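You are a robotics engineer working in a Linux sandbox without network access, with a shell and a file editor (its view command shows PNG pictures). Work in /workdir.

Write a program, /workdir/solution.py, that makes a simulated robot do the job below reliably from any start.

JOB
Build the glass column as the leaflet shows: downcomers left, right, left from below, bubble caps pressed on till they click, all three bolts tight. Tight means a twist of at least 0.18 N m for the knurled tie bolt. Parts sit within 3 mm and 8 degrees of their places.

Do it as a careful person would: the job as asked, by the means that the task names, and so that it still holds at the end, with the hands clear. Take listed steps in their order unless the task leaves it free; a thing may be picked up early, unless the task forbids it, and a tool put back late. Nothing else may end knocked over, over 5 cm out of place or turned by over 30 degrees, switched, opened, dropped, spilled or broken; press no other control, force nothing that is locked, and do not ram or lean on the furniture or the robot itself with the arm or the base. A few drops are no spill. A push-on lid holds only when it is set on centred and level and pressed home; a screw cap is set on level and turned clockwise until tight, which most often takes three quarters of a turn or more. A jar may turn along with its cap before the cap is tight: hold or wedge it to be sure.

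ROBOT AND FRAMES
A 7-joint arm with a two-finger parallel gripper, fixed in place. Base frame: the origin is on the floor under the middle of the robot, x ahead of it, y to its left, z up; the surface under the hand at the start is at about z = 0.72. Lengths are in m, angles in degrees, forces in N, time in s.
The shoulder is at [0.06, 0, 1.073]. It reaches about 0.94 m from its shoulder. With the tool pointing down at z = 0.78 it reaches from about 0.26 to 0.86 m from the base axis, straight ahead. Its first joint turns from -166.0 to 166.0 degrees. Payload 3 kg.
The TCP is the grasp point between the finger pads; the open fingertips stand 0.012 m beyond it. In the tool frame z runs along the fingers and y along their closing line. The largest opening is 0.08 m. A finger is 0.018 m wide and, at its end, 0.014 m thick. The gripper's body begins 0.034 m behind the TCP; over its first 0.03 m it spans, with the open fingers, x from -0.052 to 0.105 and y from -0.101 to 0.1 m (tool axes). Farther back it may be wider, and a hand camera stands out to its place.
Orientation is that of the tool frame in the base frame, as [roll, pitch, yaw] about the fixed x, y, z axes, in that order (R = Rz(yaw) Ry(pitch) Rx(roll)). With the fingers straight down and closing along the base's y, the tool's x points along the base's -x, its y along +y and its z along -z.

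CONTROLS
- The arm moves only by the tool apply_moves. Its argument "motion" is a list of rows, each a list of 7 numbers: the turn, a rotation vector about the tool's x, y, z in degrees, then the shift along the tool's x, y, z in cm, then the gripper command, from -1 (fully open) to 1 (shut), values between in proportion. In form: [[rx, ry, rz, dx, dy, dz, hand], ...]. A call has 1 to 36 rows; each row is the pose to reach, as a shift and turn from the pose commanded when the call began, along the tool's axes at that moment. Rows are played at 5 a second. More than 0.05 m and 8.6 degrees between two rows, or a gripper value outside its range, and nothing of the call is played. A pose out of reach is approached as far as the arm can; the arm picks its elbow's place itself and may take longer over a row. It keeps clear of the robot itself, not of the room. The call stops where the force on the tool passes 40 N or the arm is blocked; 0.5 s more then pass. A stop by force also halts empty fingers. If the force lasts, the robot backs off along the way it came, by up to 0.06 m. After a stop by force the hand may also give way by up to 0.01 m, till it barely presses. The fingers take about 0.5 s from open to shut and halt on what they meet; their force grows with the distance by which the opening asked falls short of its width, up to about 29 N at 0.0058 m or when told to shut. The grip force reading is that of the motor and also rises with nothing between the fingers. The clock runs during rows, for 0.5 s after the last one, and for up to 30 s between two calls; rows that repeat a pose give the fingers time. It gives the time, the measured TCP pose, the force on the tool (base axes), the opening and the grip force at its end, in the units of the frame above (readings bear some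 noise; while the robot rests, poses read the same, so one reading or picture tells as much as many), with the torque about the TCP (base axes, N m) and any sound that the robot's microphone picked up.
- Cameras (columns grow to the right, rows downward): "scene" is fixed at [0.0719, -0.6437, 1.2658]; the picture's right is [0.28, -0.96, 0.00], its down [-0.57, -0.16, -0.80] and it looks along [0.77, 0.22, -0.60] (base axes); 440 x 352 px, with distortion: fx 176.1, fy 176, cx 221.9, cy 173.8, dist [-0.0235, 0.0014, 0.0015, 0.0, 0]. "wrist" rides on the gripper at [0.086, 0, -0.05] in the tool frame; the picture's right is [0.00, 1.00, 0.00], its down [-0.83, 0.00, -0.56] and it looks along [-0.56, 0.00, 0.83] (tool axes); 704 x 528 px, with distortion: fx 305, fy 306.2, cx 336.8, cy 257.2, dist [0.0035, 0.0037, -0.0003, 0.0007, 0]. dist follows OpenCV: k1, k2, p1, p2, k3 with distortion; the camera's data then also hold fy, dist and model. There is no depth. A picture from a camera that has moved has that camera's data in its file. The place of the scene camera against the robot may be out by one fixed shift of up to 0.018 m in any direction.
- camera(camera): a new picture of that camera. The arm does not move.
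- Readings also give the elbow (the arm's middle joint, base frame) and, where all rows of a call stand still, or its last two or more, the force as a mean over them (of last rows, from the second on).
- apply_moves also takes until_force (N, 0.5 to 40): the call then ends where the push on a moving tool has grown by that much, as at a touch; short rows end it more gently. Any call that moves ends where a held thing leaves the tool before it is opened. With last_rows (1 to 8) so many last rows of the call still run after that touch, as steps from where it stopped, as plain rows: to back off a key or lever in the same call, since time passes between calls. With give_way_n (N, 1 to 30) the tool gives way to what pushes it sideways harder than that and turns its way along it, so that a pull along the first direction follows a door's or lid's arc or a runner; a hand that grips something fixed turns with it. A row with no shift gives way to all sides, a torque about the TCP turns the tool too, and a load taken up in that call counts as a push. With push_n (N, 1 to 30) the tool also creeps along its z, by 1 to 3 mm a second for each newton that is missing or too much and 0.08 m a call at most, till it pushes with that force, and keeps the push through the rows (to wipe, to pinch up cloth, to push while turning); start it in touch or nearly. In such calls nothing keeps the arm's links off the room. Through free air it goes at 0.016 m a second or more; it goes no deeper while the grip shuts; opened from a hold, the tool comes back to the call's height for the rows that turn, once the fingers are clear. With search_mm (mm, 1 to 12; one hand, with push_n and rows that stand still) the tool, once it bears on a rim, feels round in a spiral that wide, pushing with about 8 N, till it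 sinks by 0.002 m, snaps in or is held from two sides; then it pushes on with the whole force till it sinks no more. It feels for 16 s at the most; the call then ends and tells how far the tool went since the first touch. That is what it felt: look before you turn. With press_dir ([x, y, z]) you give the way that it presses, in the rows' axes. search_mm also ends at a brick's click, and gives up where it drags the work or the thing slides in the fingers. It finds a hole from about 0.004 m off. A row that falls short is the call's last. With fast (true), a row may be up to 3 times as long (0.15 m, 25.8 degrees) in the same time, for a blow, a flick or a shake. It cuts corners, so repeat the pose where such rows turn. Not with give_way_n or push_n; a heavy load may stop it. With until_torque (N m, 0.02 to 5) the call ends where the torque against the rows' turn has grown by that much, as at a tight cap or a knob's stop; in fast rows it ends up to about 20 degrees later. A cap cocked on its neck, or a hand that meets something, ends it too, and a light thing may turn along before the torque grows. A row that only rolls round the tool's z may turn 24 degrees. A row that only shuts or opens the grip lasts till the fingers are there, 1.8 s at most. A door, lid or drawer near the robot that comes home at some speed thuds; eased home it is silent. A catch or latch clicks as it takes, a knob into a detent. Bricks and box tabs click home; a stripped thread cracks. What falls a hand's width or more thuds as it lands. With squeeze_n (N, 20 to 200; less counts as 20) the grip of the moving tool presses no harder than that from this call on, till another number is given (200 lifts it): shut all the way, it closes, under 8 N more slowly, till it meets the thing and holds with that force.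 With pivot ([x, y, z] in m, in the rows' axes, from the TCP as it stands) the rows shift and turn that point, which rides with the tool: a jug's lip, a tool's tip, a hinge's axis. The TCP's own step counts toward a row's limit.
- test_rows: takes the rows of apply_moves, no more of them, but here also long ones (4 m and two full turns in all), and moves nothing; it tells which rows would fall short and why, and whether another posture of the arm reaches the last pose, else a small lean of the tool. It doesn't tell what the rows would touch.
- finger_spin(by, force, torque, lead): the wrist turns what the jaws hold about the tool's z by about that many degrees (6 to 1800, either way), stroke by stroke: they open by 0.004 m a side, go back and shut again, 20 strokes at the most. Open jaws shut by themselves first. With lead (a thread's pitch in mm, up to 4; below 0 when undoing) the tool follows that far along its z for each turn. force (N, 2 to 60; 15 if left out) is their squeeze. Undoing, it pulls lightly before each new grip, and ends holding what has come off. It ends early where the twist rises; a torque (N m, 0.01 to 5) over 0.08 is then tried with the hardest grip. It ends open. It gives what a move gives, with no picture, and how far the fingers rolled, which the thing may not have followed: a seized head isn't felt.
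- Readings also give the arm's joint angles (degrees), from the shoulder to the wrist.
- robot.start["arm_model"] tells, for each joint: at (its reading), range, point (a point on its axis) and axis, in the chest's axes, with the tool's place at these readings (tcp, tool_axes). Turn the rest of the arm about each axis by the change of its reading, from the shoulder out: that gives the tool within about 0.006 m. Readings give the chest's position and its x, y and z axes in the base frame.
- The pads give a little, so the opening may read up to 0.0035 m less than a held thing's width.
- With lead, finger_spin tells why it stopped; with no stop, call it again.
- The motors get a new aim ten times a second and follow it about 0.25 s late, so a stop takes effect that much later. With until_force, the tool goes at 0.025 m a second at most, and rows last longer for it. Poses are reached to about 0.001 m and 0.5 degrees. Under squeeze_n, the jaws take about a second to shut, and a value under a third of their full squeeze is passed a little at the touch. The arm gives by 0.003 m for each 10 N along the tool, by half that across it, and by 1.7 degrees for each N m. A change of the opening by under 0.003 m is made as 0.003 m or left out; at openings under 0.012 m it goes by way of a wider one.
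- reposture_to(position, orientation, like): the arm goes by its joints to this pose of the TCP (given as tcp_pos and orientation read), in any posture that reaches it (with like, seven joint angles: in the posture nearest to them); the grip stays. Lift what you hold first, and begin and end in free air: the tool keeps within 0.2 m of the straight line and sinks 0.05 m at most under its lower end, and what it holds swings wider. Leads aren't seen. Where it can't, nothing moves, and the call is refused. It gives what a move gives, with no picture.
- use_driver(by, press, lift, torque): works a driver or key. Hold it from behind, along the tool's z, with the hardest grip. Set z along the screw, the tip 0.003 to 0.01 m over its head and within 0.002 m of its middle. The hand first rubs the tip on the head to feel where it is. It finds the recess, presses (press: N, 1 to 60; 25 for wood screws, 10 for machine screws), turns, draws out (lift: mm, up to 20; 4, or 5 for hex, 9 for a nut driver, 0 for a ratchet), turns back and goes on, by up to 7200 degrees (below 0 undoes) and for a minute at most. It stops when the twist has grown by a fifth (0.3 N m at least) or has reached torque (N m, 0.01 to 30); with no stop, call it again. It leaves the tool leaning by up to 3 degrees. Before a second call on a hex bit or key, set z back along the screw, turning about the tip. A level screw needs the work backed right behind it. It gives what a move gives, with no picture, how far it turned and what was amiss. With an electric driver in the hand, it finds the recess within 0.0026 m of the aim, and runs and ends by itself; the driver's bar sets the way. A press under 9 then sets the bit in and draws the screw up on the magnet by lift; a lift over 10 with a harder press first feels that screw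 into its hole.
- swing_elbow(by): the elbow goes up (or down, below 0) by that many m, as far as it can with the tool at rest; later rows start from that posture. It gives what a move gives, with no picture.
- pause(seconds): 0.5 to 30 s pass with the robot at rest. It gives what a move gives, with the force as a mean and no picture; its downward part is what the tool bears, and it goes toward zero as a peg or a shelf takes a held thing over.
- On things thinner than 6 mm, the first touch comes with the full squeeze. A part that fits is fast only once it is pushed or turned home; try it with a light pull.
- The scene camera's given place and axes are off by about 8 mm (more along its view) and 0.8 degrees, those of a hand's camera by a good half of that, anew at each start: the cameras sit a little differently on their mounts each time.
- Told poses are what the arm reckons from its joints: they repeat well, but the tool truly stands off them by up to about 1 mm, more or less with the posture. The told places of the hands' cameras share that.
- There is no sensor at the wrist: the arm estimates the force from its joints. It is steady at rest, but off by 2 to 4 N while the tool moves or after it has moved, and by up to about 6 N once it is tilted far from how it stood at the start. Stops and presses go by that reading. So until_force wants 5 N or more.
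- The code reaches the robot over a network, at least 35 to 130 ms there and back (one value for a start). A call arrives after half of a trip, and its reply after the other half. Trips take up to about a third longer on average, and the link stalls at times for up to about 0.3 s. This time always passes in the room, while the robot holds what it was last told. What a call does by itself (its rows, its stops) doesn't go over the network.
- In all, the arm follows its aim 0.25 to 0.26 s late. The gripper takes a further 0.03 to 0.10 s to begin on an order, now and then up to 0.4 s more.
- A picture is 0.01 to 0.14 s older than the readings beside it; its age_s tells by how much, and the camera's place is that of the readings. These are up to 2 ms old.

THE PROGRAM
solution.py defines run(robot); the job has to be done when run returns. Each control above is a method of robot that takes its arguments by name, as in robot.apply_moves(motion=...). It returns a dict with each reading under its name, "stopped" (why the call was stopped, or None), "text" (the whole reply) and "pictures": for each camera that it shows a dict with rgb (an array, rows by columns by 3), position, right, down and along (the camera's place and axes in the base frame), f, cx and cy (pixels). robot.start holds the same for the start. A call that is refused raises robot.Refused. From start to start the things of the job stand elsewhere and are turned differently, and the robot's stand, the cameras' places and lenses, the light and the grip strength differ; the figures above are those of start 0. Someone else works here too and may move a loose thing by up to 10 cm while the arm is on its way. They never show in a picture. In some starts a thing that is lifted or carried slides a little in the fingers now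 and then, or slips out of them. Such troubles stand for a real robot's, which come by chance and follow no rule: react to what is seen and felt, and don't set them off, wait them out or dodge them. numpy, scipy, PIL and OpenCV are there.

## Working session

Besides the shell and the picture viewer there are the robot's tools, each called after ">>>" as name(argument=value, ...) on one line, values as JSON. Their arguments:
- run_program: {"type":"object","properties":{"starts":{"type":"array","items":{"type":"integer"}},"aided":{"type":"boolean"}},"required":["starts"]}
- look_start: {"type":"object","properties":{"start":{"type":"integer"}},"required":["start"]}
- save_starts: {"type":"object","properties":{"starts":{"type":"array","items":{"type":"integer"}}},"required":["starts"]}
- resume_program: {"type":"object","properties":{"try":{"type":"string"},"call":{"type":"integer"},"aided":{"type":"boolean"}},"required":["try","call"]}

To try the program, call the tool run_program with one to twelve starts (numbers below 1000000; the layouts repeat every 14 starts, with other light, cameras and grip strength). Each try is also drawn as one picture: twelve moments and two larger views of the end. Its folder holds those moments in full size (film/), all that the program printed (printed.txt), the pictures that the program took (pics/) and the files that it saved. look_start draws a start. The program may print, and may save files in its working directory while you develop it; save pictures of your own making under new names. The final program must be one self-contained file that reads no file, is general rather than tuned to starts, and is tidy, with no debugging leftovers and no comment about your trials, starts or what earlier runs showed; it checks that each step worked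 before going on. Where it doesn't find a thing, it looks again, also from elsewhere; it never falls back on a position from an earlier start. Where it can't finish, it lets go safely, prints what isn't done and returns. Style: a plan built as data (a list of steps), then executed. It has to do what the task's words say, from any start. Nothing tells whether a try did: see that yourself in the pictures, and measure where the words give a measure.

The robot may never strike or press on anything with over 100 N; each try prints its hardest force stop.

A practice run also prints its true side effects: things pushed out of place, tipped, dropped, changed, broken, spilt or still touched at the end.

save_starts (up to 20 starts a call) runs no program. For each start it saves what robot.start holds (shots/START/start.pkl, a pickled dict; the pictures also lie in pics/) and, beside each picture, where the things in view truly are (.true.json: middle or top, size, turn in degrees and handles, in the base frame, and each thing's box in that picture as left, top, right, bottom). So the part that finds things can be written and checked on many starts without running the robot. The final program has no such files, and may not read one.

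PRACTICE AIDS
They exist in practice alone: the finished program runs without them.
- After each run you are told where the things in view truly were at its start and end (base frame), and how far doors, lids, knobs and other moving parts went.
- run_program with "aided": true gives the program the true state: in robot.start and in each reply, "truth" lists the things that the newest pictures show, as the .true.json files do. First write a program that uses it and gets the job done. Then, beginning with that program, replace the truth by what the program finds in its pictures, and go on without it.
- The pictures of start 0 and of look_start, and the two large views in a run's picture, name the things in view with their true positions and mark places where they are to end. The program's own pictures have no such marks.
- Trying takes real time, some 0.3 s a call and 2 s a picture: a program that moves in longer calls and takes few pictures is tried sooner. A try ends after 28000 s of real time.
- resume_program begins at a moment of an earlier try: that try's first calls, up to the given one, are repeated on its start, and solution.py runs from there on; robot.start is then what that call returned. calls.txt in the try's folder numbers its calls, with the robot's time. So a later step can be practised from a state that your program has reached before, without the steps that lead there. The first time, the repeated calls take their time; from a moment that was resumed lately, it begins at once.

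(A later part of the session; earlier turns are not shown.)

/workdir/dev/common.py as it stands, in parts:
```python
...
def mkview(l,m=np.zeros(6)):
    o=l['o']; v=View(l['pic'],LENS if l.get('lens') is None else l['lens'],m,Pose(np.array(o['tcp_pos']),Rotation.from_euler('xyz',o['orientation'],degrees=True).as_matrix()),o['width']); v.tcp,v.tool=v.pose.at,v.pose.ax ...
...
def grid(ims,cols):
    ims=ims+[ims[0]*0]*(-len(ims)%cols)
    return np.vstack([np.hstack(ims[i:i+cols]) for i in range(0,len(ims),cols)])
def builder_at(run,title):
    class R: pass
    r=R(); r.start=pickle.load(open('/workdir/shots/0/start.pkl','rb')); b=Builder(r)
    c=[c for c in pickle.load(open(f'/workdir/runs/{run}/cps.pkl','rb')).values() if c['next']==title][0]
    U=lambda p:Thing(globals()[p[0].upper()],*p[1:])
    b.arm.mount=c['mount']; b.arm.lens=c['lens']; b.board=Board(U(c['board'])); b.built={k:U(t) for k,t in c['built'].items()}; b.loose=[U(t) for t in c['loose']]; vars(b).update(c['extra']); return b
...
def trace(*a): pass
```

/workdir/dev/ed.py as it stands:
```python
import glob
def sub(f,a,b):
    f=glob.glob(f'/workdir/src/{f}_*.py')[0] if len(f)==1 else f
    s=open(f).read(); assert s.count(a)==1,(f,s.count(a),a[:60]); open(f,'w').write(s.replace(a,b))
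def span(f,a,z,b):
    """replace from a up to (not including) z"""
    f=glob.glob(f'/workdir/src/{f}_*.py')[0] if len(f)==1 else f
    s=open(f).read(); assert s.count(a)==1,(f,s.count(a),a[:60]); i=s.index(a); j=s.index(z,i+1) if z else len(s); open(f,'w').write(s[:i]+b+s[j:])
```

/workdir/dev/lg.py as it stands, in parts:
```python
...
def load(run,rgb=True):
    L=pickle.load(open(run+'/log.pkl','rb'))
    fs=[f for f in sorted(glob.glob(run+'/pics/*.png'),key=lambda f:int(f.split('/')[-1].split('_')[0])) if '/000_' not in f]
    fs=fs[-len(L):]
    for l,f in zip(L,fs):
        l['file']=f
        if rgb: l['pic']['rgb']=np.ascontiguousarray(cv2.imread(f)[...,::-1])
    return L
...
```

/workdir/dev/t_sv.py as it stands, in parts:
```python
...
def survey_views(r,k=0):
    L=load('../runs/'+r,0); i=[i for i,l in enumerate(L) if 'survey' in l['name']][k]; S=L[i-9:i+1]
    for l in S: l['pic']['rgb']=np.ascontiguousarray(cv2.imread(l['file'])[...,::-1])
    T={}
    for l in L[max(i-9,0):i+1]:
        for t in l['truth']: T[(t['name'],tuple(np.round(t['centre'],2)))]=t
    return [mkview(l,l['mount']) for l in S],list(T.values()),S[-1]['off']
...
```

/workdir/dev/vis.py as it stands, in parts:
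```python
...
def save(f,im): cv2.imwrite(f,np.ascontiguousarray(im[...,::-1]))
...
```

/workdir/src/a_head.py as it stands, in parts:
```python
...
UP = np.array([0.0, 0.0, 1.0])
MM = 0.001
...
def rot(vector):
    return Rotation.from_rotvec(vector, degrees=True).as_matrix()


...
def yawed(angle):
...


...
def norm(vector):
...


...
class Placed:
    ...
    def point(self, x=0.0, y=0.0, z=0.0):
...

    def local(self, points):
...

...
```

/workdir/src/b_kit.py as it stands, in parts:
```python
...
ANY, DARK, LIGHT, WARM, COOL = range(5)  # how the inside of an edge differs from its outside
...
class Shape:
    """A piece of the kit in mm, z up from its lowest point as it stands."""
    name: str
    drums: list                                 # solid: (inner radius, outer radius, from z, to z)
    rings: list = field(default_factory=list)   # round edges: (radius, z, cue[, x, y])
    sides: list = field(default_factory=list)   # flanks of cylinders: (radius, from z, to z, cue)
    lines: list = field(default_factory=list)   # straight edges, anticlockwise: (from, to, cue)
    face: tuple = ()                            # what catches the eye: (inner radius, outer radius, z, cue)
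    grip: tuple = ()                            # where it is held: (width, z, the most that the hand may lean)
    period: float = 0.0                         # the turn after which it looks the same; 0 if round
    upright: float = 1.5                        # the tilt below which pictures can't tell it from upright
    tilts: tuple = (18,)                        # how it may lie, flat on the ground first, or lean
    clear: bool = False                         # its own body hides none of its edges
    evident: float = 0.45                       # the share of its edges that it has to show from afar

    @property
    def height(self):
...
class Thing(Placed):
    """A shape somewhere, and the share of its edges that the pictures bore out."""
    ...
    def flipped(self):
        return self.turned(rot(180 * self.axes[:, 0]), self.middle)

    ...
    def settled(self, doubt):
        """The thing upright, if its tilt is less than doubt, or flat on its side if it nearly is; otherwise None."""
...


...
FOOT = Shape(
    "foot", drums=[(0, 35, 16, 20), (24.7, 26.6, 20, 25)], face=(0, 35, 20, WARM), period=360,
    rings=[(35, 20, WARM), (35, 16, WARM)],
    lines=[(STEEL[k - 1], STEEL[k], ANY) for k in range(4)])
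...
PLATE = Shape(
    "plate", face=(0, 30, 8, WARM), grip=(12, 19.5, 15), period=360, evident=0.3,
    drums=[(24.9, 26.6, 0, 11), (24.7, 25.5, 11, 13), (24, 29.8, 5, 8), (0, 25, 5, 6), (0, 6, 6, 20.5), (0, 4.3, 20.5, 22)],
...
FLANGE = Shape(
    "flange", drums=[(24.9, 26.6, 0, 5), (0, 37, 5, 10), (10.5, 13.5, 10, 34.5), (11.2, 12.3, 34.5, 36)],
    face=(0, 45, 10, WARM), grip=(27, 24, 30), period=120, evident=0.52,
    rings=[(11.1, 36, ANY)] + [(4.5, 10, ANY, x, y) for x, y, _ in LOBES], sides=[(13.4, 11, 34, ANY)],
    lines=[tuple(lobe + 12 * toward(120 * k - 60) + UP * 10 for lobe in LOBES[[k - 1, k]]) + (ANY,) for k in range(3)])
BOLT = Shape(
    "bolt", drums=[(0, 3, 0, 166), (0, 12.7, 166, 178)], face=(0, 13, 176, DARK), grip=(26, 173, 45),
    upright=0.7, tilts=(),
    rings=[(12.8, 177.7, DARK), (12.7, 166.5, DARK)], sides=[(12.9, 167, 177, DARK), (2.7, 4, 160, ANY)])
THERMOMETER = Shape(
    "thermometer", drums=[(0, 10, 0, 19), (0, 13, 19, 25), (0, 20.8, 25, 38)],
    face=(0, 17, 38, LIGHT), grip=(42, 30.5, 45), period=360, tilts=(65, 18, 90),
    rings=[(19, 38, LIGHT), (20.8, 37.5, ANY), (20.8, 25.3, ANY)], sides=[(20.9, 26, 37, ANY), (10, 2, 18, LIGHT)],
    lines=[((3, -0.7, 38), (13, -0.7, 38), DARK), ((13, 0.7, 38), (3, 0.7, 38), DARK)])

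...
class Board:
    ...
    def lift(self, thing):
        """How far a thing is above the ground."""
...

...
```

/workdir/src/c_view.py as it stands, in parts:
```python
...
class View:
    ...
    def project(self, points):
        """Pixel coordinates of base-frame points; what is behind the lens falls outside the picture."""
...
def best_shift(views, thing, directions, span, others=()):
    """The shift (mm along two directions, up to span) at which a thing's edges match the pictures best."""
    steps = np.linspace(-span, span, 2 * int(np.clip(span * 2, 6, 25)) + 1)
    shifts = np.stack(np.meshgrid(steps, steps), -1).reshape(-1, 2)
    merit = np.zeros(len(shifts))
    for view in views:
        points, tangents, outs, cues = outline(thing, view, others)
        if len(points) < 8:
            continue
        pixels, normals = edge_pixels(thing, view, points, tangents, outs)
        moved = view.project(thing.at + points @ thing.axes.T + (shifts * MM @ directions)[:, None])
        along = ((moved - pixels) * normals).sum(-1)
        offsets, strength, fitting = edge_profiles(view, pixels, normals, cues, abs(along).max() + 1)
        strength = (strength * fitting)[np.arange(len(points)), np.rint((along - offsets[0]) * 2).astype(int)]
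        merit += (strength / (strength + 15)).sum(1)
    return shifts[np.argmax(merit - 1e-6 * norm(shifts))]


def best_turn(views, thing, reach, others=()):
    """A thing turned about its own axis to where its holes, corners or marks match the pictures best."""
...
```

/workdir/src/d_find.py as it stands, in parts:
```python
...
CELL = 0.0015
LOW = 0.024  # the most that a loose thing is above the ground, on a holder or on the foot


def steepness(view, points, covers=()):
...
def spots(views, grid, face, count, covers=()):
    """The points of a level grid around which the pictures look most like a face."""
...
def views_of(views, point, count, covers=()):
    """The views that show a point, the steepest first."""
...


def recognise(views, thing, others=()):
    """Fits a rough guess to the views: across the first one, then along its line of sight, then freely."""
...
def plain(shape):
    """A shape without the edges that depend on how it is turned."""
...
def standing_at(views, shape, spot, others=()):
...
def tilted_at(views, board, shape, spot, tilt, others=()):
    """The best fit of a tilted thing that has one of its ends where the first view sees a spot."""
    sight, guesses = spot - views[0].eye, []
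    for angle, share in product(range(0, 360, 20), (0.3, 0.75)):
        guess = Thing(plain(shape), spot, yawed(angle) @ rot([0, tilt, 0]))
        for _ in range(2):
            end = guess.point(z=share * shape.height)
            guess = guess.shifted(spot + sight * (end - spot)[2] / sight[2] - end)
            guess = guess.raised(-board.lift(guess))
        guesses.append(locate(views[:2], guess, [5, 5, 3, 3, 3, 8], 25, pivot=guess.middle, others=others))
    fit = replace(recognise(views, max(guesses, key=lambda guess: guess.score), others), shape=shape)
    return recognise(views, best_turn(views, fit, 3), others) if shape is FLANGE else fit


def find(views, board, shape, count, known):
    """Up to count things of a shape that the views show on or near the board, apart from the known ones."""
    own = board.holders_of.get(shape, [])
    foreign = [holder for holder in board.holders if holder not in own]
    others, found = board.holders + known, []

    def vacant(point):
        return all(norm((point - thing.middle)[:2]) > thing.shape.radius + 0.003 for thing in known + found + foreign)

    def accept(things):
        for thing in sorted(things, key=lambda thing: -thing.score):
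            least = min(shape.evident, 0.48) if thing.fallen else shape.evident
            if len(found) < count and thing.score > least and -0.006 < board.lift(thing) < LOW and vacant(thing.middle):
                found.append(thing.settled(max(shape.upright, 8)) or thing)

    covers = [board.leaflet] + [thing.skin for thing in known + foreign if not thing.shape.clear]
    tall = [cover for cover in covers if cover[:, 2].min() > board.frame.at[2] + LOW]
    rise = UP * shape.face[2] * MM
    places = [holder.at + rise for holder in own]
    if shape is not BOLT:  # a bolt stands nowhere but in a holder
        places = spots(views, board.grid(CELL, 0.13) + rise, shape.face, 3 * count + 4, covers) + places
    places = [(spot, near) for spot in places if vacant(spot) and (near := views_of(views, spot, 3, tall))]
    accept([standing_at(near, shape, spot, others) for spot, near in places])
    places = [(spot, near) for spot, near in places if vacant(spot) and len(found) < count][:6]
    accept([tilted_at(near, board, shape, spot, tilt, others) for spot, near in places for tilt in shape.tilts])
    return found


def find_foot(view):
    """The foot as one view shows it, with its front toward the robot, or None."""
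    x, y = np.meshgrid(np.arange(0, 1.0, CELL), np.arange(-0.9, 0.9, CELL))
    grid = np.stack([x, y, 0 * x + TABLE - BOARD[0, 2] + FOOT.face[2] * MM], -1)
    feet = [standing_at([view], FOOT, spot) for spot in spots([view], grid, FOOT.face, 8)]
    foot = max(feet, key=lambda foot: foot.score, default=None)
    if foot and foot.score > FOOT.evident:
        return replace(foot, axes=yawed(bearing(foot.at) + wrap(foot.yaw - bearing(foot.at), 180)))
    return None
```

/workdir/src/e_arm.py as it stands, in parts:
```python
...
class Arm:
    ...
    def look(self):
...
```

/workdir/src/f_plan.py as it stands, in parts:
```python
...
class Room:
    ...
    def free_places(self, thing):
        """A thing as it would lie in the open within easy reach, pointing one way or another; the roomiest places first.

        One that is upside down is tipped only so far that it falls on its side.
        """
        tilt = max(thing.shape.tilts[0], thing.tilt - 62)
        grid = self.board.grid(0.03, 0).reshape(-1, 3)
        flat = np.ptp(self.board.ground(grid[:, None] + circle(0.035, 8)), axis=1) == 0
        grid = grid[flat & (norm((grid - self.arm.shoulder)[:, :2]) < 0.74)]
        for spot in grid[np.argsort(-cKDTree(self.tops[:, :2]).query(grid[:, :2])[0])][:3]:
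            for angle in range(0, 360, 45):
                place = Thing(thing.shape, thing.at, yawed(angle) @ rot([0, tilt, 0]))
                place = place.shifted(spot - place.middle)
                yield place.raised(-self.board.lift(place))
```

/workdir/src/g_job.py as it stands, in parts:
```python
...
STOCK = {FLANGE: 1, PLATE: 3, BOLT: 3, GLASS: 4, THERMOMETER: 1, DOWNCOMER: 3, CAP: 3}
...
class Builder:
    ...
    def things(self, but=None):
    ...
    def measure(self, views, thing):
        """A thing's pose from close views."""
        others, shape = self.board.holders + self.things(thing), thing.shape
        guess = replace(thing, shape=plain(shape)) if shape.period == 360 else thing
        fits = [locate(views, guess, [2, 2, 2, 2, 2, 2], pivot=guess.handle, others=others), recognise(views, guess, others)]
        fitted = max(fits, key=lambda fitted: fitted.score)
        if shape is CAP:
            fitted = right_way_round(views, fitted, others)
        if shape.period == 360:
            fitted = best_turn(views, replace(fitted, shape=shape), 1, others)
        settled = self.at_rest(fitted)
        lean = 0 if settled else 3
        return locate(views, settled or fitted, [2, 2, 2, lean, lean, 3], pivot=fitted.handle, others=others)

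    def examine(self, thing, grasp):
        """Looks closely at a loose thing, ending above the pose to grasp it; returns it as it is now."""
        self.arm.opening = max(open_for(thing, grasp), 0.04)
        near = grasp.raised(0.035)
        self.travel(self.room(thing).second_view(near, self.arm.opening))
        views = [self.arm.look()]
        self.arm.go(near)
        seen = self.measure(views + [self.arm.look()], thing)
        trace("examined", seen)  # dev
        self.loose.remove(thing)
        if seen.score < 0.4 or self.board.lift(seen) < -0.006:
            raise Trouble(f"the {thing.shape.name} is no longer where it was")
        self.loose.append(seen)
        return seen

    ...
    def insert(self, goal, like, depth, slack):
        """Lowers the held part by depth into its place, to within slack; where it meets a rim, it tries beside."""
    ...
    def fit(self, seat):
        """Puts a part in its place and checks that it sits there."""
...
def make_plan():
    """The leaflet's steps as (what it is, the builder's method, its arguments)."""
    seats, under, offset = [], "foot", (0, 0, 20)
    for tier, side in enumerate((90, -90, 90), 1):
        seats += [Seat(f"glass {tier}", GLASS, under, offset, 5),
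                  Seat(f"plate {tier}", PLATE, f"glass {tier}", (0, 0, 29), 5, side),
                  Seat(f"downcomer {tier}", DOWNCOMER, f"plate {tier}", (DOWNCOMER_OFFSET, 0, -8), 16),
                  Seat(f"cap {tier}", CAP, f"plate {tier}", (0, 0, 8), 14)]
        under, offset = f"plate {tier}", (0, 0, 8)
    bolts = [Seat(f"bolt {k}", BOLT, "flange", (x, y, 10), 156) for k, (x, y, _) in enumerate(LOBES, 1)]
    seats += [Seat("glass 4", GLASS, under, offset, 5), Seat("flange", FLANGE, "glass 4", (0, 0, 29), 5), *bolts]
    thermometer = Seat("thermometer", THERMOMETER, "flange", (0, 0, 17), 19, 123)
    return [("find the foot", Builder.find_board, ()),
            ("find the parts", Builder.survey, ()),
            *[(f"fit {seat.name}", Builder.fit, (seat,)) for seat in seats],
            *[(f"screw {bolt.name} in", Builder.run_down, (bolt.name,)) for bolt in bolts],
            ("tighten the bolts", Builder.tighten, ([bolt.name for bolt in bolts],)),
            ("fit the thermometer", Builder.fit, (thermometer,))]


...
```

```bash
cd /workdir/dev; cat lg.py pc.py t_sv.py t_mc.py; python - <<'E'
from common import *
L=load('040_start153'); print([(l['n'],l['name'].split(' ',1)[1:]) for l in L if 670<l['n']<715]); print([q for q in L[-1]['truth'] if 'therm' in q['name'] or 'flange' in q['name']])
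E
```

```text
import pickle,glob,sys,cv2,numpy as np
def load(run,rgb=True):
    L=pickle.load(open(run+'/log.pkl','rb'))
    fs=[f for f in sorted(glob.glob(run+'/pics/*.png'),key=lambda f:int(f.split('/')[-1].split('_')[0])) if '/000_' not in f]
    fs=fs[-len(L):]
    for l,f in zip(L,fs):
        l['file']=f
        if rgb: l['pic']['rgb']=np.ascontiguousarray(cv2.imread(f)[...,::-1])
    return L
if __name__=='__main__':
    print(' '.join(l['file'] for l in load(sys.argv[1],0) if any(k in l['name'] for k in sys.argv[2:])))
"""pc.py RUN size n[:dz_mm:half_px] ... crops around the TCP of the pictures of those calls"""
from common import *
ims=[]; size=int(sys.argv[1])
for a in sys.argv[2:]:
    if 'start' in a: L=load('../runs/'+a,0); continue
    n,dz,h=(list(map(float,a.split(':')))+[30,120])[:3] if ':' in a else (int(a),30,120)
    l=[l for l in L if l['n']<=n][-1]; l['pic']['rgb']=np.ascontiguousarray(cv2.imread(l['file'])[...,::-1]); v=mkview(l,l['mount'])
    c=v.project(v.tcp-UP*dz*MM) if h<260 else np.array([352,264]); s=size/2/h
    M=np.array([[-s,0,size/2+s*c[0]],[0,-s,size/2+s*c[1]]]); im=cv2.warpAffine(v.picture['rgb'],M,(size,size),flags=cv2.INTER_CUBIC)
    if l['held']:
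        t=Thing(globals()[l['held'][0].upper()],*l['held'][1:]).carried_by(v.pose)
        for p in v.project(t.at+outline(t,v)[0][::2]@t.axes.T)@M[:,:2].T+M[:,2]: cv2.circle(im,(int(p[0]*16),int(p[1]*16)),14,(0,255,0),-1,cv2.LINE_AA,4)
    cv2.putText(im,l['name'][:24],(3,14),0,.45,(255,0,255)); ims.append(im)
save('/tmp/o.png',grid(ims,min(len(ims),1440//size)))
"""t_sv.py RUN... : offline survey (first one of each run)"""
from common import *
import common, time
def survey_views(r,k=0):
    L=load('../runs/'+r,0); i=[i for i,l in enumerate(L) if 'survey' in l['name']][k]; S=L[i-9:i+1]
    for l in S: l['pic']['rgb']=np.ascontiguousarray(cv2.imread(l['file'])[...,::-1])
    T={}
    for l in L[max(i-9,0):i+1]:
        for t in l['truth']: T[(t['name'],tuple(np.round(t['centre'],2)))]=t
    return [mkview(l,l['mount']) for l in S],list(T.values()),S[-1]['off']
if __name__=='__main__':
  for r in sys.argv[1:]:
    V,T,off=survey_views(r); b=builder_at(r,'find the parts'); B=b.board; foot=B.frame; known=[replace(foot,shape=plain(FOOT))]; t0=time.time(); out=[]
    T+=[dict(name='bolt',centre=h.at-off+UP*.089) for h in B.holders_of[BOLT]]
    D=[]; s0=common.standing_at; t0_=common.tilted_at
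    def s1(*a,**k): D.append(s0(*a,**k)); return D[-1]
    def t1(*a,**k): D.append(t0_(*a,**k)); return D[-1]
    common.standing_at,common.tilted_at=s1,t1
    for sh,n in STOCK.items():
        D.clear(); F=common.find(V,B,sh,n,known); known+=F
        def err(f): return min(norm(np.array(t['centre'])+off-f.middle-(sh is FLANGE)*toward(foot.yaw)*.013) for t in T if sh.name in t['name'])*1000
        out.append(sh.name[:3]+' '+' '.join('%d'%(f.score*100)+('/%.0f'%err(f) if err(f)>3.5 else '') for f in F)+('' if len(F)==n else ' MISS')+' x%d'%max([0]+[d.score*100 for d in D if err(d)>8]))
    common.standing_at,common.tilted_at=s0,t0_
    print(r[-3:],' | '.join(out),'%.0fs'%(time.time()-t0),flush=True)
from common import *
import time
run,step,name,lying,R,N=sys.argv[1:7]; sh=globals()[name]; rng=np.random.default_rng(1); out=[]; t0=time.time()
b=builder_at(run,step); seat=[a[0] for t,m,a in make_plan() if t==step][0]; goal=b.goal(seat); L=list(b.loose)
for k in range(int(N)):
    own=[t for t in L if t.shape is sh]; t=own[rng.integers(len(own))]; b.loose=[x for x in L if x is not t]; room=b.room(); tree=cKDTree(room.tops[:,:2])
    while True:
        n=Thing(sh,t.at+toward(rng.uniform(0,360))*rng.uniform(.015,float(R)),yawed(rng.uniform(0,360))@rot([0,[0,sh.tilts[0],180][int(lying)],0])); n=n.raised(-b.board.lift(n))
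        u=b.board.frame.local(n.skin)
        if tree.query(n.skin[:,:2])[0].min()>.0012 and tree.query(n.middle[:2])[0]>sh.radius and not((u[:,0]>-.07)&(u[:,0]<.08)&(abs(u[:,1])<.085)).any() and norm(level(n.at-b.arm.shoulder))<.885 and all(norm(level(n.middle-x.middle))>x.shape.extent for x in b.loose) and not (u[:,0].max()>.2 and u[:,1].max()>.08): break
    b.loose.append(n); w=b.way(n,goal); u=b.board.frame.local(n.middle)*1000
    out.append('NONE(%d,%d)'%(u[0],u[1]) if not w else (('END ' if abs(n.axes[:,2]@w[1].axes[:,1])>.7 else 'relay ') if w[0].fallen else '')+hl(w[1]).split()[1]+('>'+hl(w[2],b.board.frame.yaw) if int(lying) else ''))
print(step,' '.join(out),'%.0fs'%(time.time()-t0))Traceback (most recent call last):
  File "<stdin>", line 2, in <module>
  File "/workdir/dev/lg.py", line 3, in load
    L=pickle.load(open(run+'/log.pkl','rb'))
                  ~~~~^^^^^^^^^^^^^^^^^^^^^
FileNotFoundError: [Errno 2] No such file or directory: '040_start153/log.pkl'
```

```bash
cd /workdir/dev; cat > t_big.py <<'E'
"""offline: every survey of the runs, for one shape"""
from common import *
import common,time
from t_sv import survey_views
def cases(runs,name):
    for r in runs:
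        L=load('../runs/'+r,0); S=[l for l in L if 'survey' in l['name']]; C=sorted(pickle.load(open(f'../runs/{r}/cps.pkl','rb')).values(),key=lambda c:c['n'])
        for k,l in enumerate(S):
            c=[c for c in C if c['n']<l['n']][-1]
            if name in str(c['next']) or (name=='' and k==0): yield r,k,l['n'],c['next']
def one(a):
    (r,k,n,step),sh=a; sh=getattr(common,sh.upper()); V,T,off=survey_views(r,k); b=builder_at(r,step); t0=time.time()
    built=[replace(t,shape=plain(FOOT)) if t.shape is FOOT else t for t in b.built.values()]
    order=list(STOCK); known=built+[t for t in b.loose if order.index(t.shape)<order.index(sh)]
    cnt=STOCK[sh]-sum(t.shape is sh for t in built); F=find(V,b.board,sh,cnt,known); T=[t for t in T if sh.name in t['name']]; out=[]
    for f in F:
        t=min(T,key=lambda t:norm(np.array(t['centre'])+off-f.middle)); e=abs(norm(np.array(t['centre'])+off-f.middle)*1000-13*(sh is FLANGE))
        out.append('s%d t%d/%d e%.0f%s'%(f.score*100,f.tilt,t['tilt'],e,' BAD'*int(e>6 or abs(f.tilt-t['tilt'])>8.5)))
    return '%s@%d %s%s %.0fs'%(r[-3:],n,', '.join(out),' MISS'*(len(F)<cnt),time.time()-t0)
if __name__=='__main__':
    from multiprocessing import Pool
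    runs=[os.path.basename(r) for r in sorted(glob.glob('../runs/'+sys.argv[1]+'*'))]
    for sh in sys.argv[2:]:
        with Pool(2) as p: print(sh,' | '.join(p.map(one,[(c,sh.strip('0')) for c in cases(runs,'' if '0' in sh else sh)])),flush=True)
E
export OMP_NUM_THREADS=1 OPENBLAS_NUM_THREADS=1; python t_big.py 040 flange thermometer plate; python - <<'E'
from common import *
from PIL import Image
ims=[]
for r in (141,146,149,150,153,152):
    L=load('../runs/040_start%d'%r,0); i=[i for i,l in enumerate(L) if 'survey' in l['name']][-1 if r!=152 else -3]; S=L[i-9:i+1]
    for l in S: l['pic']['rgb']=np.ascontiguousarray(cv2.imread(l['file'])[...,::-1])
    c=np.array([q for l in S for q in l['truth'] if 'therm' in q['name']][-1]['centre']); V=views_of([mkview(l,l['mount']) for l in S],c,3)
    for v in (V+V+V)[:3]:
        p=v.project(c); s=2.2; ims.append(cv2.warpAffine(v.picture['rgb'],np.array([[-s,0,110+s*p[0]],[0,-s,110+s*p[1]]]),(220,220),flags=cv2.INTER_CUBIC))
Image.fromarray(grid(ims,6)).save('/tmp/o.png')
E
```

```text
flange 141@463 s90 t18/19 e0 15s | 143@294 s53 t0/14 e1 BAD 2s | 145@374 s82 t15/16 e0 15s | 146@459 s90 t15/16 e1 14s | 147@421 s97 t12/13 e0 15s | 149@332 s87 t16/17 e0 14s | 150@336 s88 t13/14 e0 3s | 152@292 s53 t0/19 e4 BAD 3s | 152@326 s52 t0/19 e4 BAD 3s | 152@360 s92 t18/19 e1 17s | 153@529 s55 t0/14 e3 BAD 3s | 153@576  MISS 15s
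Still running in the background as job /tmp/bash_jobs.1000/13fd9d294700 (pid 10207).
```

View /tmp/o.png

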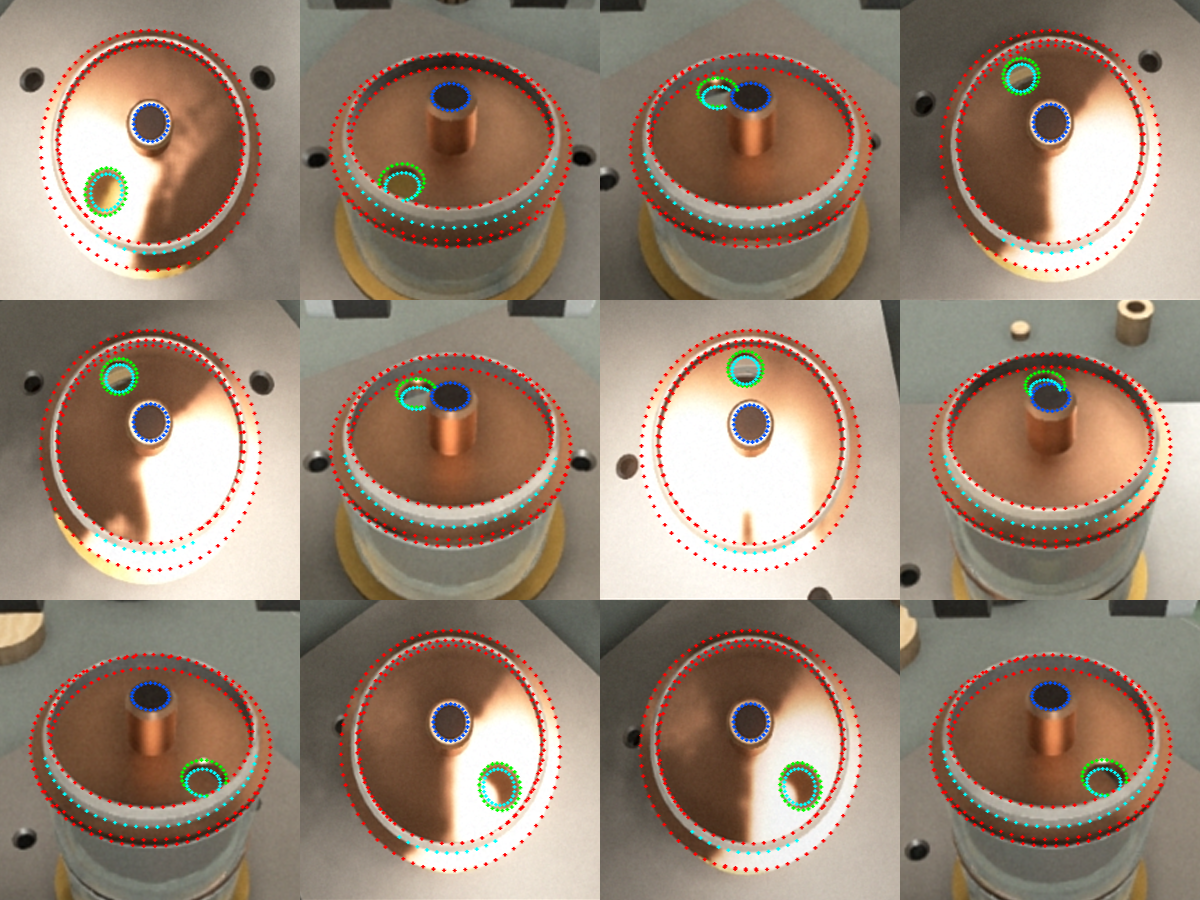

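```bash
J=/tmp/bash_jobs.1000/13fd9d294700; cat $J/stdout $J/stderr | tail -n +2 | cut -c1-2000; cat $J/rc; ps aux | grep t_big | head -5; ls -l /tmp/o.png
```

```text
agent    10251  0.0  0.0   4320  2620 ?        S    21:35   0:00 grep t_big
-rw-r--r-- 1 agent agent 1389095 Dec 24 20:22 /tmp/o.pngcat: /tmp/bash_jobs.1000/13fd9d294700/rc: No such file or directory
```

```bash
pkill -f t_big.py; sleep 8; cat /tmp/bash_jobs.1000/13fd9d294700/rc; ls -l /tmp/o.png
```

```text
0
-rw-r--r-- 1 agent agent 813825 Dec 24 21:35 /tmp/o.png
```

View /tmp/o.png

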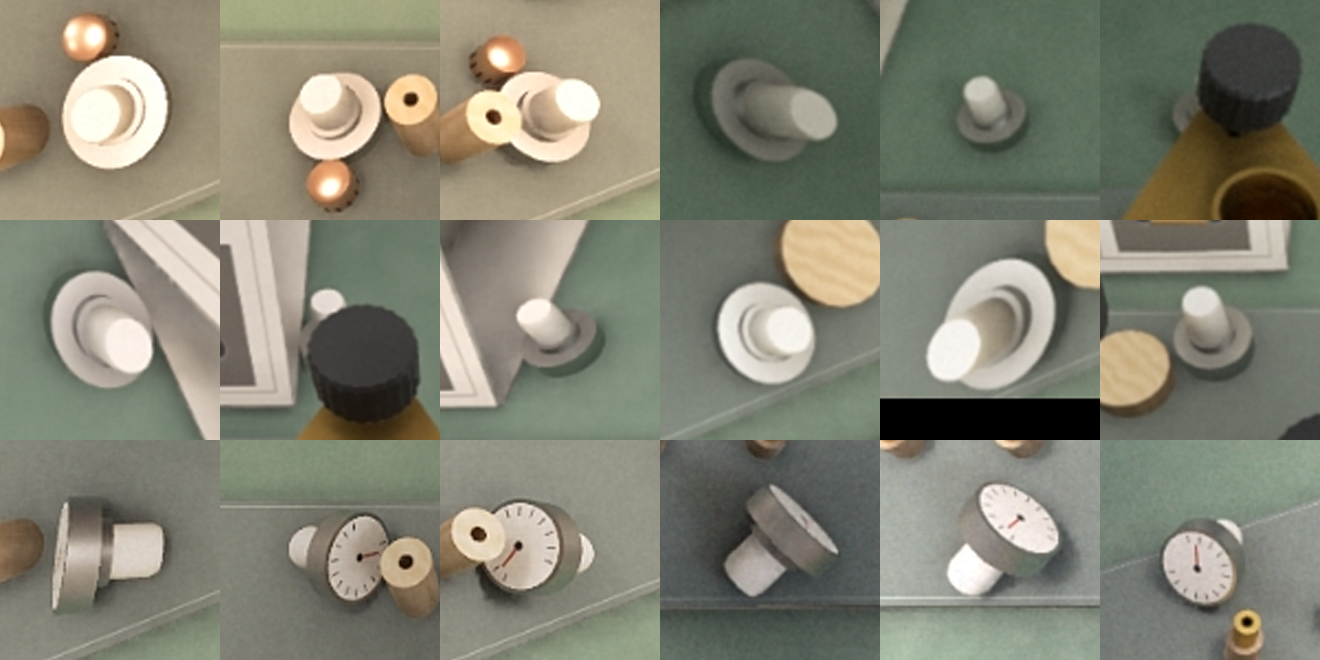

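```bash
cd /workdir/dev; export OMP_NUM_THREADS=1 OPENBLAS_NUM_THREADS=1; timeout 200 python - <<'E'
import glob,re,numpy as np,collections
D=collections.defaultdict(list)
for f in glob.glob('../runs/0[34]*/trace.txt')+glob.glob('../runs/028*/trace.txt'):
    first=True
    for l in open(f):
        m=re.match(r' +\. \d+ \d+s (survey|examined|placed)',l)
        if not m or (m[1]=='survey' and not first): continue
        if m[1]=='survey': first=False
        for n,s in re.findall(r'([a-z]{3,4})\[[^\]]*\] s(\d+)',l): D[m[1],n].append(int(s))
for k in sorted(D): print(k,len(D[k]),sorted(D[k])[:6],np.percentile(D[k],[5,25,50]).round())
import common
from common import *
from t_sv import survey_views
import cProfile,pstats
V,T,off=survey_views('040_start153',-1); b=builder_at('040_start153','fit the thermometer'); c=np.array([t for t in T if 'therm' in t['name']][0]['centre'])+off
built=[replace(t,shape=plain(FOOT)) if t.shape is FOOT else t for t in b.built.values()]
B=b.board; foreign=[h for h in B.holders if h not in B.holders_of[THERMOMETER]]
covers=[B.leaflet]+[t.skin for t in built+foreign if not t.shape.clear]
print(c,[((p-c)*1000).round()[:2].tolist() for p in spots(V,B.grid(CELL,.13)+UP*.038,THERMOMETER.face,14,covers)])
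near=views_of(V,c,3,[x for x in covers if x[:,2].min()>.76])
pr=cProfile.Profile(); pr.enable(); t=tilted_at(near,B,THERMOMETER,c,65,B.holders+built); pr.disable(); print(t.score,t.tilt,(t.middle-c)*1000)
pstats.Stats(pr).sort_stats('cumtime').print_stats(10)
E
```

```text
('examined', 'bolt') 117 [74, 74, 75, 75, 75, 75] [76. 78. 84.]
('examined', 'cap') 160 [32, 32, 32, 40, 45, 47] [49. 72. 74.]
('examined', 'down') 149 [45, 51, 59, 62, 67, 72] [75. 94. 97.]
('examined', 'flan') 52 [41, 44, 50, 52, 83, 84] [51. 86. 88.]
('examined', 'glas') 206 [1, 7, 11, 69, 71, 78] [83. 88. 90.]
('examined', 'plat') 177 [17, 18, 41, 53, 60, 62] [68. 73. 77.]
('examined', 'ther') 60 [16, 20, 27, 29, 31, 36] [29. 83. 92.]
('placed', 'bolt') 104 [58, 62, 68, 69, 70, 70] [70. 75. 78.]
('placed', 'down') 104 [52, 73, 77, 77, 78, 78] [78. 84. 88.]
('placed', 'flan') 35 [47, 70, 85, 86, 86, 87] [80. 88. 90.]
('placed', 'glas') 170 [55, 62, 62, 63, 63, 64] [64. 75. 81.]
('placed', 'plat') 143 [23, 26, 29, 60, 62, 63] [65. 71. 74.]
('placed', 'ther') 36 [62, 75, 76, 77, 78, 79] [76. 81. 88.]
('survey', 'bolt') 147 [60, 64, 64, 64, 65, 66] [66. 71. 75.]
('survey', 'cap') 145 [48, 50, 50, 50, 52, 53] [53. 58. 63.]
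('survey', 'down') 144 [70, 71, 73, 77, 77, 79] [80. 88. 91.]
('survey', 'flan') 49 [75, 77, 82, 82, 83, 84] [82. 88. 93.]
('survey', 'glas') 191 [70, 71, 71, 72, 73, 75] [78. 87. 91.]
('survey', 'plat') 142 [39, 42, 42, 44, 44, 44] [45. 61. 67.]
('survey', 'ther') 50 [54, 54, 55, 56, 56, 57] [55. 60. 66.]
[ 0.59 -0.53  0.75] [[-261.0, -59.0], [71.0, 343.0], [129.0, 286.0], [-17.0, 90.0], [-69.0, 125.0], [-5.0, 279.0], [49.0, 227.0], [-104.0, 179.0], [175.0, 96.0], [32.0, 242.0], [-29.0, 257.0], [-78.0, 205.0], [74.0, 182.0], [-110.0, -67.0]]
0.7944862155388471 65.55527403834697 [-0.61  0.21 -0.17]
         710497 function calls in 3.990 seconds

   Ordered by: cumulative time
   List reduced from 200 to 10 due to restriction <10>

   ncalls  tottime  percall  cumtime  percall filename:lineno(function)
        1    0.001    0.001    3.991    3.991 /workdir/src/d_find.py:92(tilted_at)
       39    0.054    0.001    3.865    0.099 /workdir/src/c_view.py:209(locate)
       38    0.602    0.016    2.899    0.076 /workdir/src/c_view.py:169(best_shift)
     2738    1.290    0.000    1.464    0.001 /workdir/src/c_view.py:41(project)
       39    0.052    0.001    1.015    0.026 /workdir/src/c_view.py:133(adjust)
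      313    0.188    0.001    0.736    0.002 /workdir/src/c_view.py:78(outline)
    16574    0.651    0.000    0.651    0.000 {method 'reduce' of 'numpy.ufunc' objects}
     2188    0.003    0.000    0.499    0.000 {method 'sum' of 'numpy.ndarray' objects}
      313    0.069    0.000    0.409    0.001 /workdir/src/c_view.py:111(edge_profiles)
```

```bash
cd /workdir/dev; export OMP_NUM_THREADS=1 OPENBLAS_NUM_THREADS=1; python - <<'E'
from ed import *
sub('b','period=120, evident=0.52','period=120, evident=0.65')
sub('b','grip=(12, 19.5, 15)','grip=(12, 19.5, 25)')
sub('b','''    grip: tuple = ()   ''','''    flank: tuple = ()                           # the same when it has fallen, if that is another feature
    grip: tuple = ()   ''')
sub('b','''face=(0, 17, 38, LIGHT), grip=(42, 30.5, 45), period=360, tilts=(65, 18, 90),
    rings=[(19, 38, LIGHT), (20.8, 37.5, ANY), (20.8, 25.3, ANY)], sides=[(20.9, 26, 37, ANY), (10, 2, 18, LIGHT)],
''','''face=(0, 17, 38, LIGHT), flank=(0, 8, 22, LIGHT), grip=(42, 30.5, 45), period=360, tilts=(65, 18, 90, 180),
    rings=[(19, 38, LIGHT), (20.8, 37.5, ANY), (20.8, 25.3, ANY), (9, 0.3, LIGHT)],
    sides=[(20.9, 26, 37, ANY), (10, 2, 18, LIGHT)],
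''')
sub('b','rot(180 * self.axes[:, 0]), self.middle)','rot(180 * self.axes[:, 0]), self.handle if self.shape is THERMOMETER else self.middle)')
sub('f','thing.tilt - 62)','thing.tilt - (90 if thing.shape is THERMOMETER else 62))')
sub('d','''on a holder or on the foot
''','''on a holder or on the foot
FAR = 1.02  # and from the robot
''')
sub('d','product(range(0, 360, 20), (0.3, 0.75))','product(range(0, 360, 20 if tilt < 180 else 360), (0.3, 0.75))')
span('d','''    def vacant(point):''','''def find_foot(view):''','''    def vacant(point):
        return norm(point[:2]) < FAR and all(norm((point - thing.middle)[:2]) > thing.shape.radius + 0.003
                                             for thing in known + found + foreign)

    def showing(face):
        return spots(views, board.grid(CELL, 0.13) + UP * face[2] * MM, face, 3 * count + 4, covers)

    def worth_a_look(places):
        return [(spot, near) for spot in places if vacant(spot) and (near := views_of(views, spot, 3, tall))]

    def accept(things):
        for thing in sorted(things, key=lambda thing: -thing.score):
            least = min(shape.evident, 0.48) if thing.fallen else shape.evident
            if len(found) < count and thing.score > least and -0.006 < board.lift(thing) < LOW and vacant(thing.middle):
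                found.append(thing.settled(max(shape.upright, 8)) or thing)

    places = [holder.point(z=shape.face[2] * MM) for holder in own]
    if shape is not BOLT:  # a bolt stands nowhere but in a holder
        places = showing(shape.face) + places
    accept([standing_at(near, shape, spot, others) for spot, near in worth_a_look(places)])
    if len(found) < count:
        places = worth_a_look(places)[:6] + (worth_a_look(showing(shape.flank))[:3] if shape.flank else [])
        accept([tilted_at(near, board, shape, spot, tilt, others) for spot, near in places for tilt in shape.tilts])
    return found


''')
sub('d','''    others, found = board.holders + known, []
''','''    others, found = board.holders + known, []
    covers = [board.leaflet] + [thing.skin for thing in known + foreign if not thing.shape.clear]
    tall = [cover for cover in covers if cover[:, 2].min() > board.frame.at[2] + LOW]
''')
sub('g','''        fitted = max(fits, key=lambda fitted: fitted.score)
''','''        if shape is FLANGE:
            fits.append(recognise(views, best_turn(views, fits[-1], 3), others))
        fitted = max(fits, key=lambda fitted: fitted.score)
''')
sub('g','''        seen = self.measure(views + [self.arm.look()], thing)
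        trace("examined", seen)  # dev
        self.loose.remove(thing)
''','''        views.append(self.arm.look())
        self.loose.remove(thing)
        seen = self.make_out(views, thing)
        trace("examined", seen)  # dev
''')
sub('g','''    def examine(self, thing, grasp):''','''    def make_out(self, views, thing):
        """A loose thing's pose from close views; if they bear it out poorly, it may lie in another way than it seemed to."""
        seen = self.measure(views, thing)
        if seen.score < 0.6 and thing.shape.tilts and self.board.lift(thing) < LOW:
            others = self.board.holders + self.things()
            fits = [tilted_at(views, self.board, thing.shape, thing.middle, tilt, others) for tilt in thing.shape.tilts]
            other = self.measure(views, max(fits, key=lambda fit: fit.score))
            if other.score > max(seen.score + 0.15, 0.55):
                return other
        return seen

    def examine(self, thing, grasp):''')
E
cat > t_ex.py <<'E'
"""close views with poor scores: make_out from the logged result"""
from common import *
import common,re,time
from multiprocessing import Pool
def one(a):
    r,n,kind,name,at,step,s0=a; L=load('../runs/'+r,0); i=[i for i,l in enumerate(L) if l['n']==n][0]; S=L[i-1:i+1]
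    for l in S: l['pic']['rgb']=np.ascontiguousarray(cv2.imread(l['file'])[...,::-1])
    V=[mkview(l,l['mount']) for l in S]; b=builder_at(r,step); sh=[s for s in STOCK if s.name.startswith(name)][0]; b.loose=[]
    g=Thing(sh,np.array(at)/1000,yawed(b.board.frame.yaw)); t0=time.time()
    f=b.make_out(V,g) if kind=='examined' else b.measure(V[::-1],g); off=S[0]['off']
    T=[t for l in S for t in l['truth'] if sh.name in t['name']]
    if not T: return '%s@%d %s s%d>%d gone'%(r[:3]+r[-3:],n,name,s0,f.score*100)
    t=min(T,key=lambda t:norm(np.array(t['centre'])+off-f.middle)); e=abs(norm(np.array(t['centre'])+off-f.middle)*1000-13*(sh is FLANGE))
    return '%s@%d %s s%d>%d t%d/%d e%.0f y%.0f/%.0f'%(r[:3]+r[-3:],n,name,s0,f.score*100,f.tilt,t['tilt'],e,f.yaw,t['yaw'])
C=[]
for f in sorted(glob.glob('../runs/%s*/trace.txt'%sys.argv[1])):
    for l in open(f):
        if l.startswith('fit'): step=l.strip()
        m=re.match(r' +\. (\d+) \d+s (examined|placed) ([a-z]+)(\[[^\]]*\]) s(\d+)',l)
        if m and int(m[5])<int(sys.argv[2]) and re.match(sys.argv[3],m[3]): C.append((f.split('/')[2],int(m[1]),m[2],m[3],eval(m[4]),step,int(m[5])))
with Pool(2) as p: print('\n'.join(p.map(one,C)))
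E
timeout 400 python t_ex.py 040 60 .
```

```text
040143@302 flan s50>94 t14/14 e0 y-124/-94
040147@304 plat s41>74 t18/19 e1 y89/88
040147@444 flan s47>90 t0/0 e0 y113/-97
040150@519 ther s29>78 t179/180 e1 y180/72
040150@549 ther s27>77 t179/180 e1 y180/72
040150@604 ther s31>73 t178/180 e1 y180/72
040152@300 flan s44>88 t18/19 e1 y121/-89
040152@334 flan s41>89 t18/19 e0 y122/-88
040153@537 flan s52>65 t10/14 e0 y-44/-135
040153@712 ther s16>16 t0/65 e31 y-125/46
040153@797 ther s20>19 t0/65 e28 y-108/46
```

```bash
cd /workdir/dev; export OMP_NUM_THREADS=1 OPENBLAS_NUM_THREADS=1; timeout 420 python - <<'E'
from t_big import *
from multiprocessing import Pool
import re
r='040_start153'; L=load('../runs/'+r,0); b=builder_at(r,'fit the thermometer'); b.loose=[]
for n in (712,797):
    at=eval([re.search(r'ther(\[[^\]]*\])',l)[1] for l in open(f'../runs/{r}/trace.txt') if f'. {n} ' in l and 'examined' in l][0])
    i=[i for i,l in enumerate(L) if l['n']==n][0]; S=L[i-1:i+1]
    for l in S: l['pic']['rgb']=np.ascontiguousarray(cv2.imread(l['file'])[...,::-1])
    V=[mkview(l,l['mount']) for l in S]; g=Thing(THERMOMETER,np.array(at)/1000); print(b.board.lift(g))
    for vs in (V,V[::-1]):
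        for p in (g.middle,g.top):
            f=tilted_at(vs,b.board,THERMOMETER,p,65,b.board.holders); print(n,'%.2f %.0f'%(f.score,f.tilt),f.middle*1000)
C=list(cases(['040_start153','040_start152','040_start146','040_start149','040_start141'],'therm'))
C=[c for c in C if c[2] in (704,736,820,488,515)]+[[c for c in C if r in c[0]][0] for r in ('146','149','141')]
with Pool(2) as p: print(' | '.join(p.map(one,[(c,'thermometer') for c in C],1)))
E
```

```text
0.00528755074645626
712 0.35 68 [ 549.18 -525.06  747.31]
712 0.35 69 [ 550.48 -524.93  749.83]
712 0.34 70 [ 559.32 -532.39  732.62]
712 0.30 65 [ 558.31 -552.59  751.96]
-0.0014124492535437794
797 0.33 67 [ 564.72 -542.78  748.29]
797 0.38 70 [ 562.39 -553.87  749.88]
797 0.91 65 [ 584.21 -526.41  747.36]
797 0.23 66 [ 546.26 -534.97  760.36]
```

```bash
cd /workdir/dev; export OMP_NUM_THREADS=1 OPENBLAS_NUM_THREADS=1; pkill -f "python" ; python - <<'E'
from ed import *
sub('c','''        moved = view.project(thing.at + points @ thing.axes.T + (shifts * MM @ directions)[:, None])
        along = ((moved - pixels) * normals).sum(-1)
''','''        local, moves = (thing.at + points @ thing.axes.T - view.eye) @ view.axes, shifts * MM @ directions @ view.axes
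        along = ((local[:, :2] * normals).sum(1) + moves[:, :2] @ normals.T) / np.maximum(local[:, 2] + moves[:, 2:], 0.02)
        along = view.picture["f"] * (along - along[len(shifts) // 2])
''')
E
grep -h '"dist"' ../runs/039*/pics/000_wrist.json | grep -o '"dist": [^]]*' ; cat > /tmp/t1.py <<'E'
import sys; sys.path.insert(0,'/workdir/dev')
from t_big import *
from multiprocessing import Pool
cv2.setNumThreads(1)
C=list(cases(['040_start153','040_start152','040_start146','040_start149','040_start141'],'therm'))
C=[c for c in C if c[2] in (704,736,820,488,515)]+[[c for c in C if r in c[0]][0] for r in ('146','149','141')]
with Pool(2) as p:
    for x in p.imap(one,[(c,'thermometer') for c in C],1): print(x,flush=True)
E
timeout 300 python /tmp/t1.py
```

```text
"dist": [0.0035, 0.0037, -0.0003, 0.0007, 0
"dist": [0.0035, 0.0037, -0.0003, 0.0007, 0
"dist": [0.0035, 0.0037, -0.0003, 0.0007, 0
"dist": [0.0035, 0.0037, -0.0003, 0.0007, 0
"dist": [0.0035, 0.0037, -0.0003, 0.0007, 0
"dist": [0.0035, 0.0037, -0.0003, 0.0007, 0
"dist": [0.0035, 0.0037, -0.0003, 0.0007, 0
"dist": [0.0035, 0.0037, -0.0003, 0.0007, 0
"dist": [0.0035, 0.0037, -0.0003, 0.0007, 0
"dist": [0.0035, 0.0037, -0.0003, 0.0007, 0
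"dist": [0.0035, 0.0037, -0.0003, 0.0007, 0
"dist": [0.0035, 0.0037, -0.0003, 0.0007, 0
153@704 s58 t0/65 e26 BAD 2s
153@736 s70 t65/65 e1 51s
153@820 s74 t65/65 e1 51s
152@488 s72 t65/65 e1 42s
152@515 s81 t65/65 e1 48s
146@586 s72 t179/180 e1 47s
149@462 s91 t179/180 e0 44s
141@589 s81 t179/180 e1 52s
pkill: killing pid 440 failed: Operation not permitted
```

```bash
cd /workdir/dev; export OMP_NUM_THREADS=1 OPENBLAS_NUM_THREADS=1; ps -o pid,user,etime,comm -p 440; python - <<'E'
from ed import *
sub('g','tilted_at(views, self.board, thing.shape, thing.middle','tilted_at(views[::-1], self.board, thing.shape, thing.middle')
E
R=$(ls ../runs | grep "^040\|^033"); (timeout 280 python t_sv.py $(echo "$R" | head -11) > /tmp/a.txt &  timeout 280 python t_sv.py $(echo "$R" | tail -11) > /tmp/b.txt; wait); cat /tmp/a.txt /tmp/b.txt; timeout 200 python t_ex.py 040 60 .
```

```text
  PID USER         ELAPSED COMMAND
  440 root        17:45:22 python3.13
112 fla 89 x20 | pla 76 72 66 x15 | bol 76 75 70 x0 | gla 94 94 92 91 x17 | the 83 x52 | dow 94 92 90 x54 | cap 68 64 56 x33 62s
113 fla 92 x16 | pla 82 67 66 x14 | bol 82 81 71 x0 | gla 94 93 91 89 x13 | the 73 x22 | dow 98 96 93 x40 | cap 70 67 66 x32 12s
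114 fla 94 x21 | pla 72 70 67 x7 | bol 78 78 76 x0 | gla 95 93 93 90 x20 | the 69 x22 | dow 98 95 92 x34 | cap 65 62 61 x35 12s
115 fla 94 x19 | pla 67 61 57 x7 | bol 67 66 64 x0 | gla 87 87 86 80 x17 | the 64 x23 | dow 96 86 79 x63 | cap 70 60 59 x39 12s
116 fla 83 x30 | pla 62 60 46/7 x7 | bol 75 74 71 x0 | gla 89 88 88 85 x18 | the 54 x25 | dow 90 80 76 x61 | cap 60 55 50 x68 13s
118 fla 93 x16 | pla 67 65 58 x13 | bol 78 76 75 x0 | gla 92 91 90 80 x17 | the 61 x41 | dow 95 91 91 x54 | cap 72 65 56 x32 11s
119 fla 90 x21 | pla 68 65 44/6 x14 | bol 78 73 70 x0 | gla 91 91 91 90 x19 | the 74 x32 | dow 96 91 90 x37 | cap 64 61 53 x34 12s
120 fla 95 x29 | pla 71 70 63 x15 | bol 77 75 73 x0 | gla 94 89 89 81 x16 | the 64 x32 | dow 93 93 81 x48 | cap 68 60 55 x33 12s
121 fla 82 x21 | pla 67 64 55 x11 | bol 77 76 76 x0 | gla 91 86 83 71 x23 | the 66 x26 | dow 89 88 70 x54 | cap 68 64 60 x32 29s
122 fla 84 x31 | pla 64 57 45/7 x5 | bol 76 74 73 x0 | gla 83 83 75 75 x12 | the 63 x26 | dow 87 86 83 x35 | cap 61 58 52 x34 11s
124 fla 90 x19 | pla 72 65 46/5 x12 | bol 80 77 74 x0 | gla 93 91 87 85 x14 | the 57 x20 | dow 90 89 87 x44 | cap 68 65 59 x26 11s
125 fla 90 x33 | pla 65 63 62 x8 | bol 75 73 71 x0 | gla 94 91 91 90 x22 | the 66 x29 | dow 91 90 86 x47 | cap 59 57 50 x75 12s
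141 fla 92 x39 | pla 69 67 62 x16 | bol 80 77 75 x0 | gla 94 94 94 89 x16 | the 76 x25 | dow 93 93 87 x58 | cap 68 66 62 x25 11s
142 fla 96 x26 | pla 78 69 64 x7 | bol 81 75 73 x0 | gla 94 93 92 92 x20 | the 63 x23 | dow 96 92 91 x29 | cap 66 60 59 x33 13s
143 fla 94 x28 | pla 81 71 68 x7 | bol 82 79 72 x0 | gla 94 93 91 90 x17 | the 67 x19 | dow 97 96 91 x58 | cap 73 61 60 x32 12s
145 fla 88 x32 | pla 67 47/5 42/6 x13 | bol 74 71 69 x0 | gla 90 90 87 87 x12 | the 53 x23 | dow 97 88 87 x50 | cap 66 66 60 x34 12s
146 fla 91 x19 | pla 71 56 54 x13 | bol 80 77 73 x0 | gla 92 91 90 83 x14 | the 59 x32 | dow 94 93 91 x37 | cap 67 66 57 x32 12s
147 fla 96 x29 | pla 73 70 66 x9 | bol 81 76 71 x0 | gla 95 95 95 94 x25 | the 77 x39 | dow 95 94 92 x66 | cap 68 67 63 x29 13s
149 fla 93 x21 | pla 79 70 67 x6 | bol 79 78 67 x0 | gla 94 94 89 87 x23 | the 69 x25 | dow 93 91 88 x62 | cap 67 63 61 x31 26s
150 fla 90 x30 | pla 70 64 63 x14 | bol 78 76 64 x0 | gla 91 91 87 78 x13 | the 69 x25 | dow 92 91 87 x60 | cap 61 59 58 x32 11s
152 fla 84 x35 | pla 70 47/5 47/5 x15 | bol 74 71 68 x0 | gla 81 77 73 70 x19 | the 68 x29 | dow 93 86 84 x59 | cap 70 61 48 x28 12s
153 fla 93 x37 | pla 76 63 62 x8 | bol 71 70 66 x0 | gla 92 92 90 89 x16 | the 67 x36 | dow 93 88 88 x70 | cap 67 64 63 x42 11s
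040143@302 flan s50>94 t14/14 e0 y-124/-94
040147@304 plat s41>73 t18/19 e1 y89/88
040147@444 flan s47>90 t0/0 e0 y113/-97
040150@519 ther s29>77 t179/180 e1 y180/72
040150@549 ther s27>78 t179/180 e1 y180/72
040150@604 ther s31>73 t178/180 e1 y180/72
040152@300 flan s44>88 t18/19 e1 y121/-89
040152@334 flan s41>89 t18/19 e0 y122/-88
040153@537 flan s52>64 t10/14 e1 y-44/-135
040153@712 ther s16>16 t0/65 e31 y-125/46
040153@797 ther s20>22 t0/65 e28 y-164/46
```

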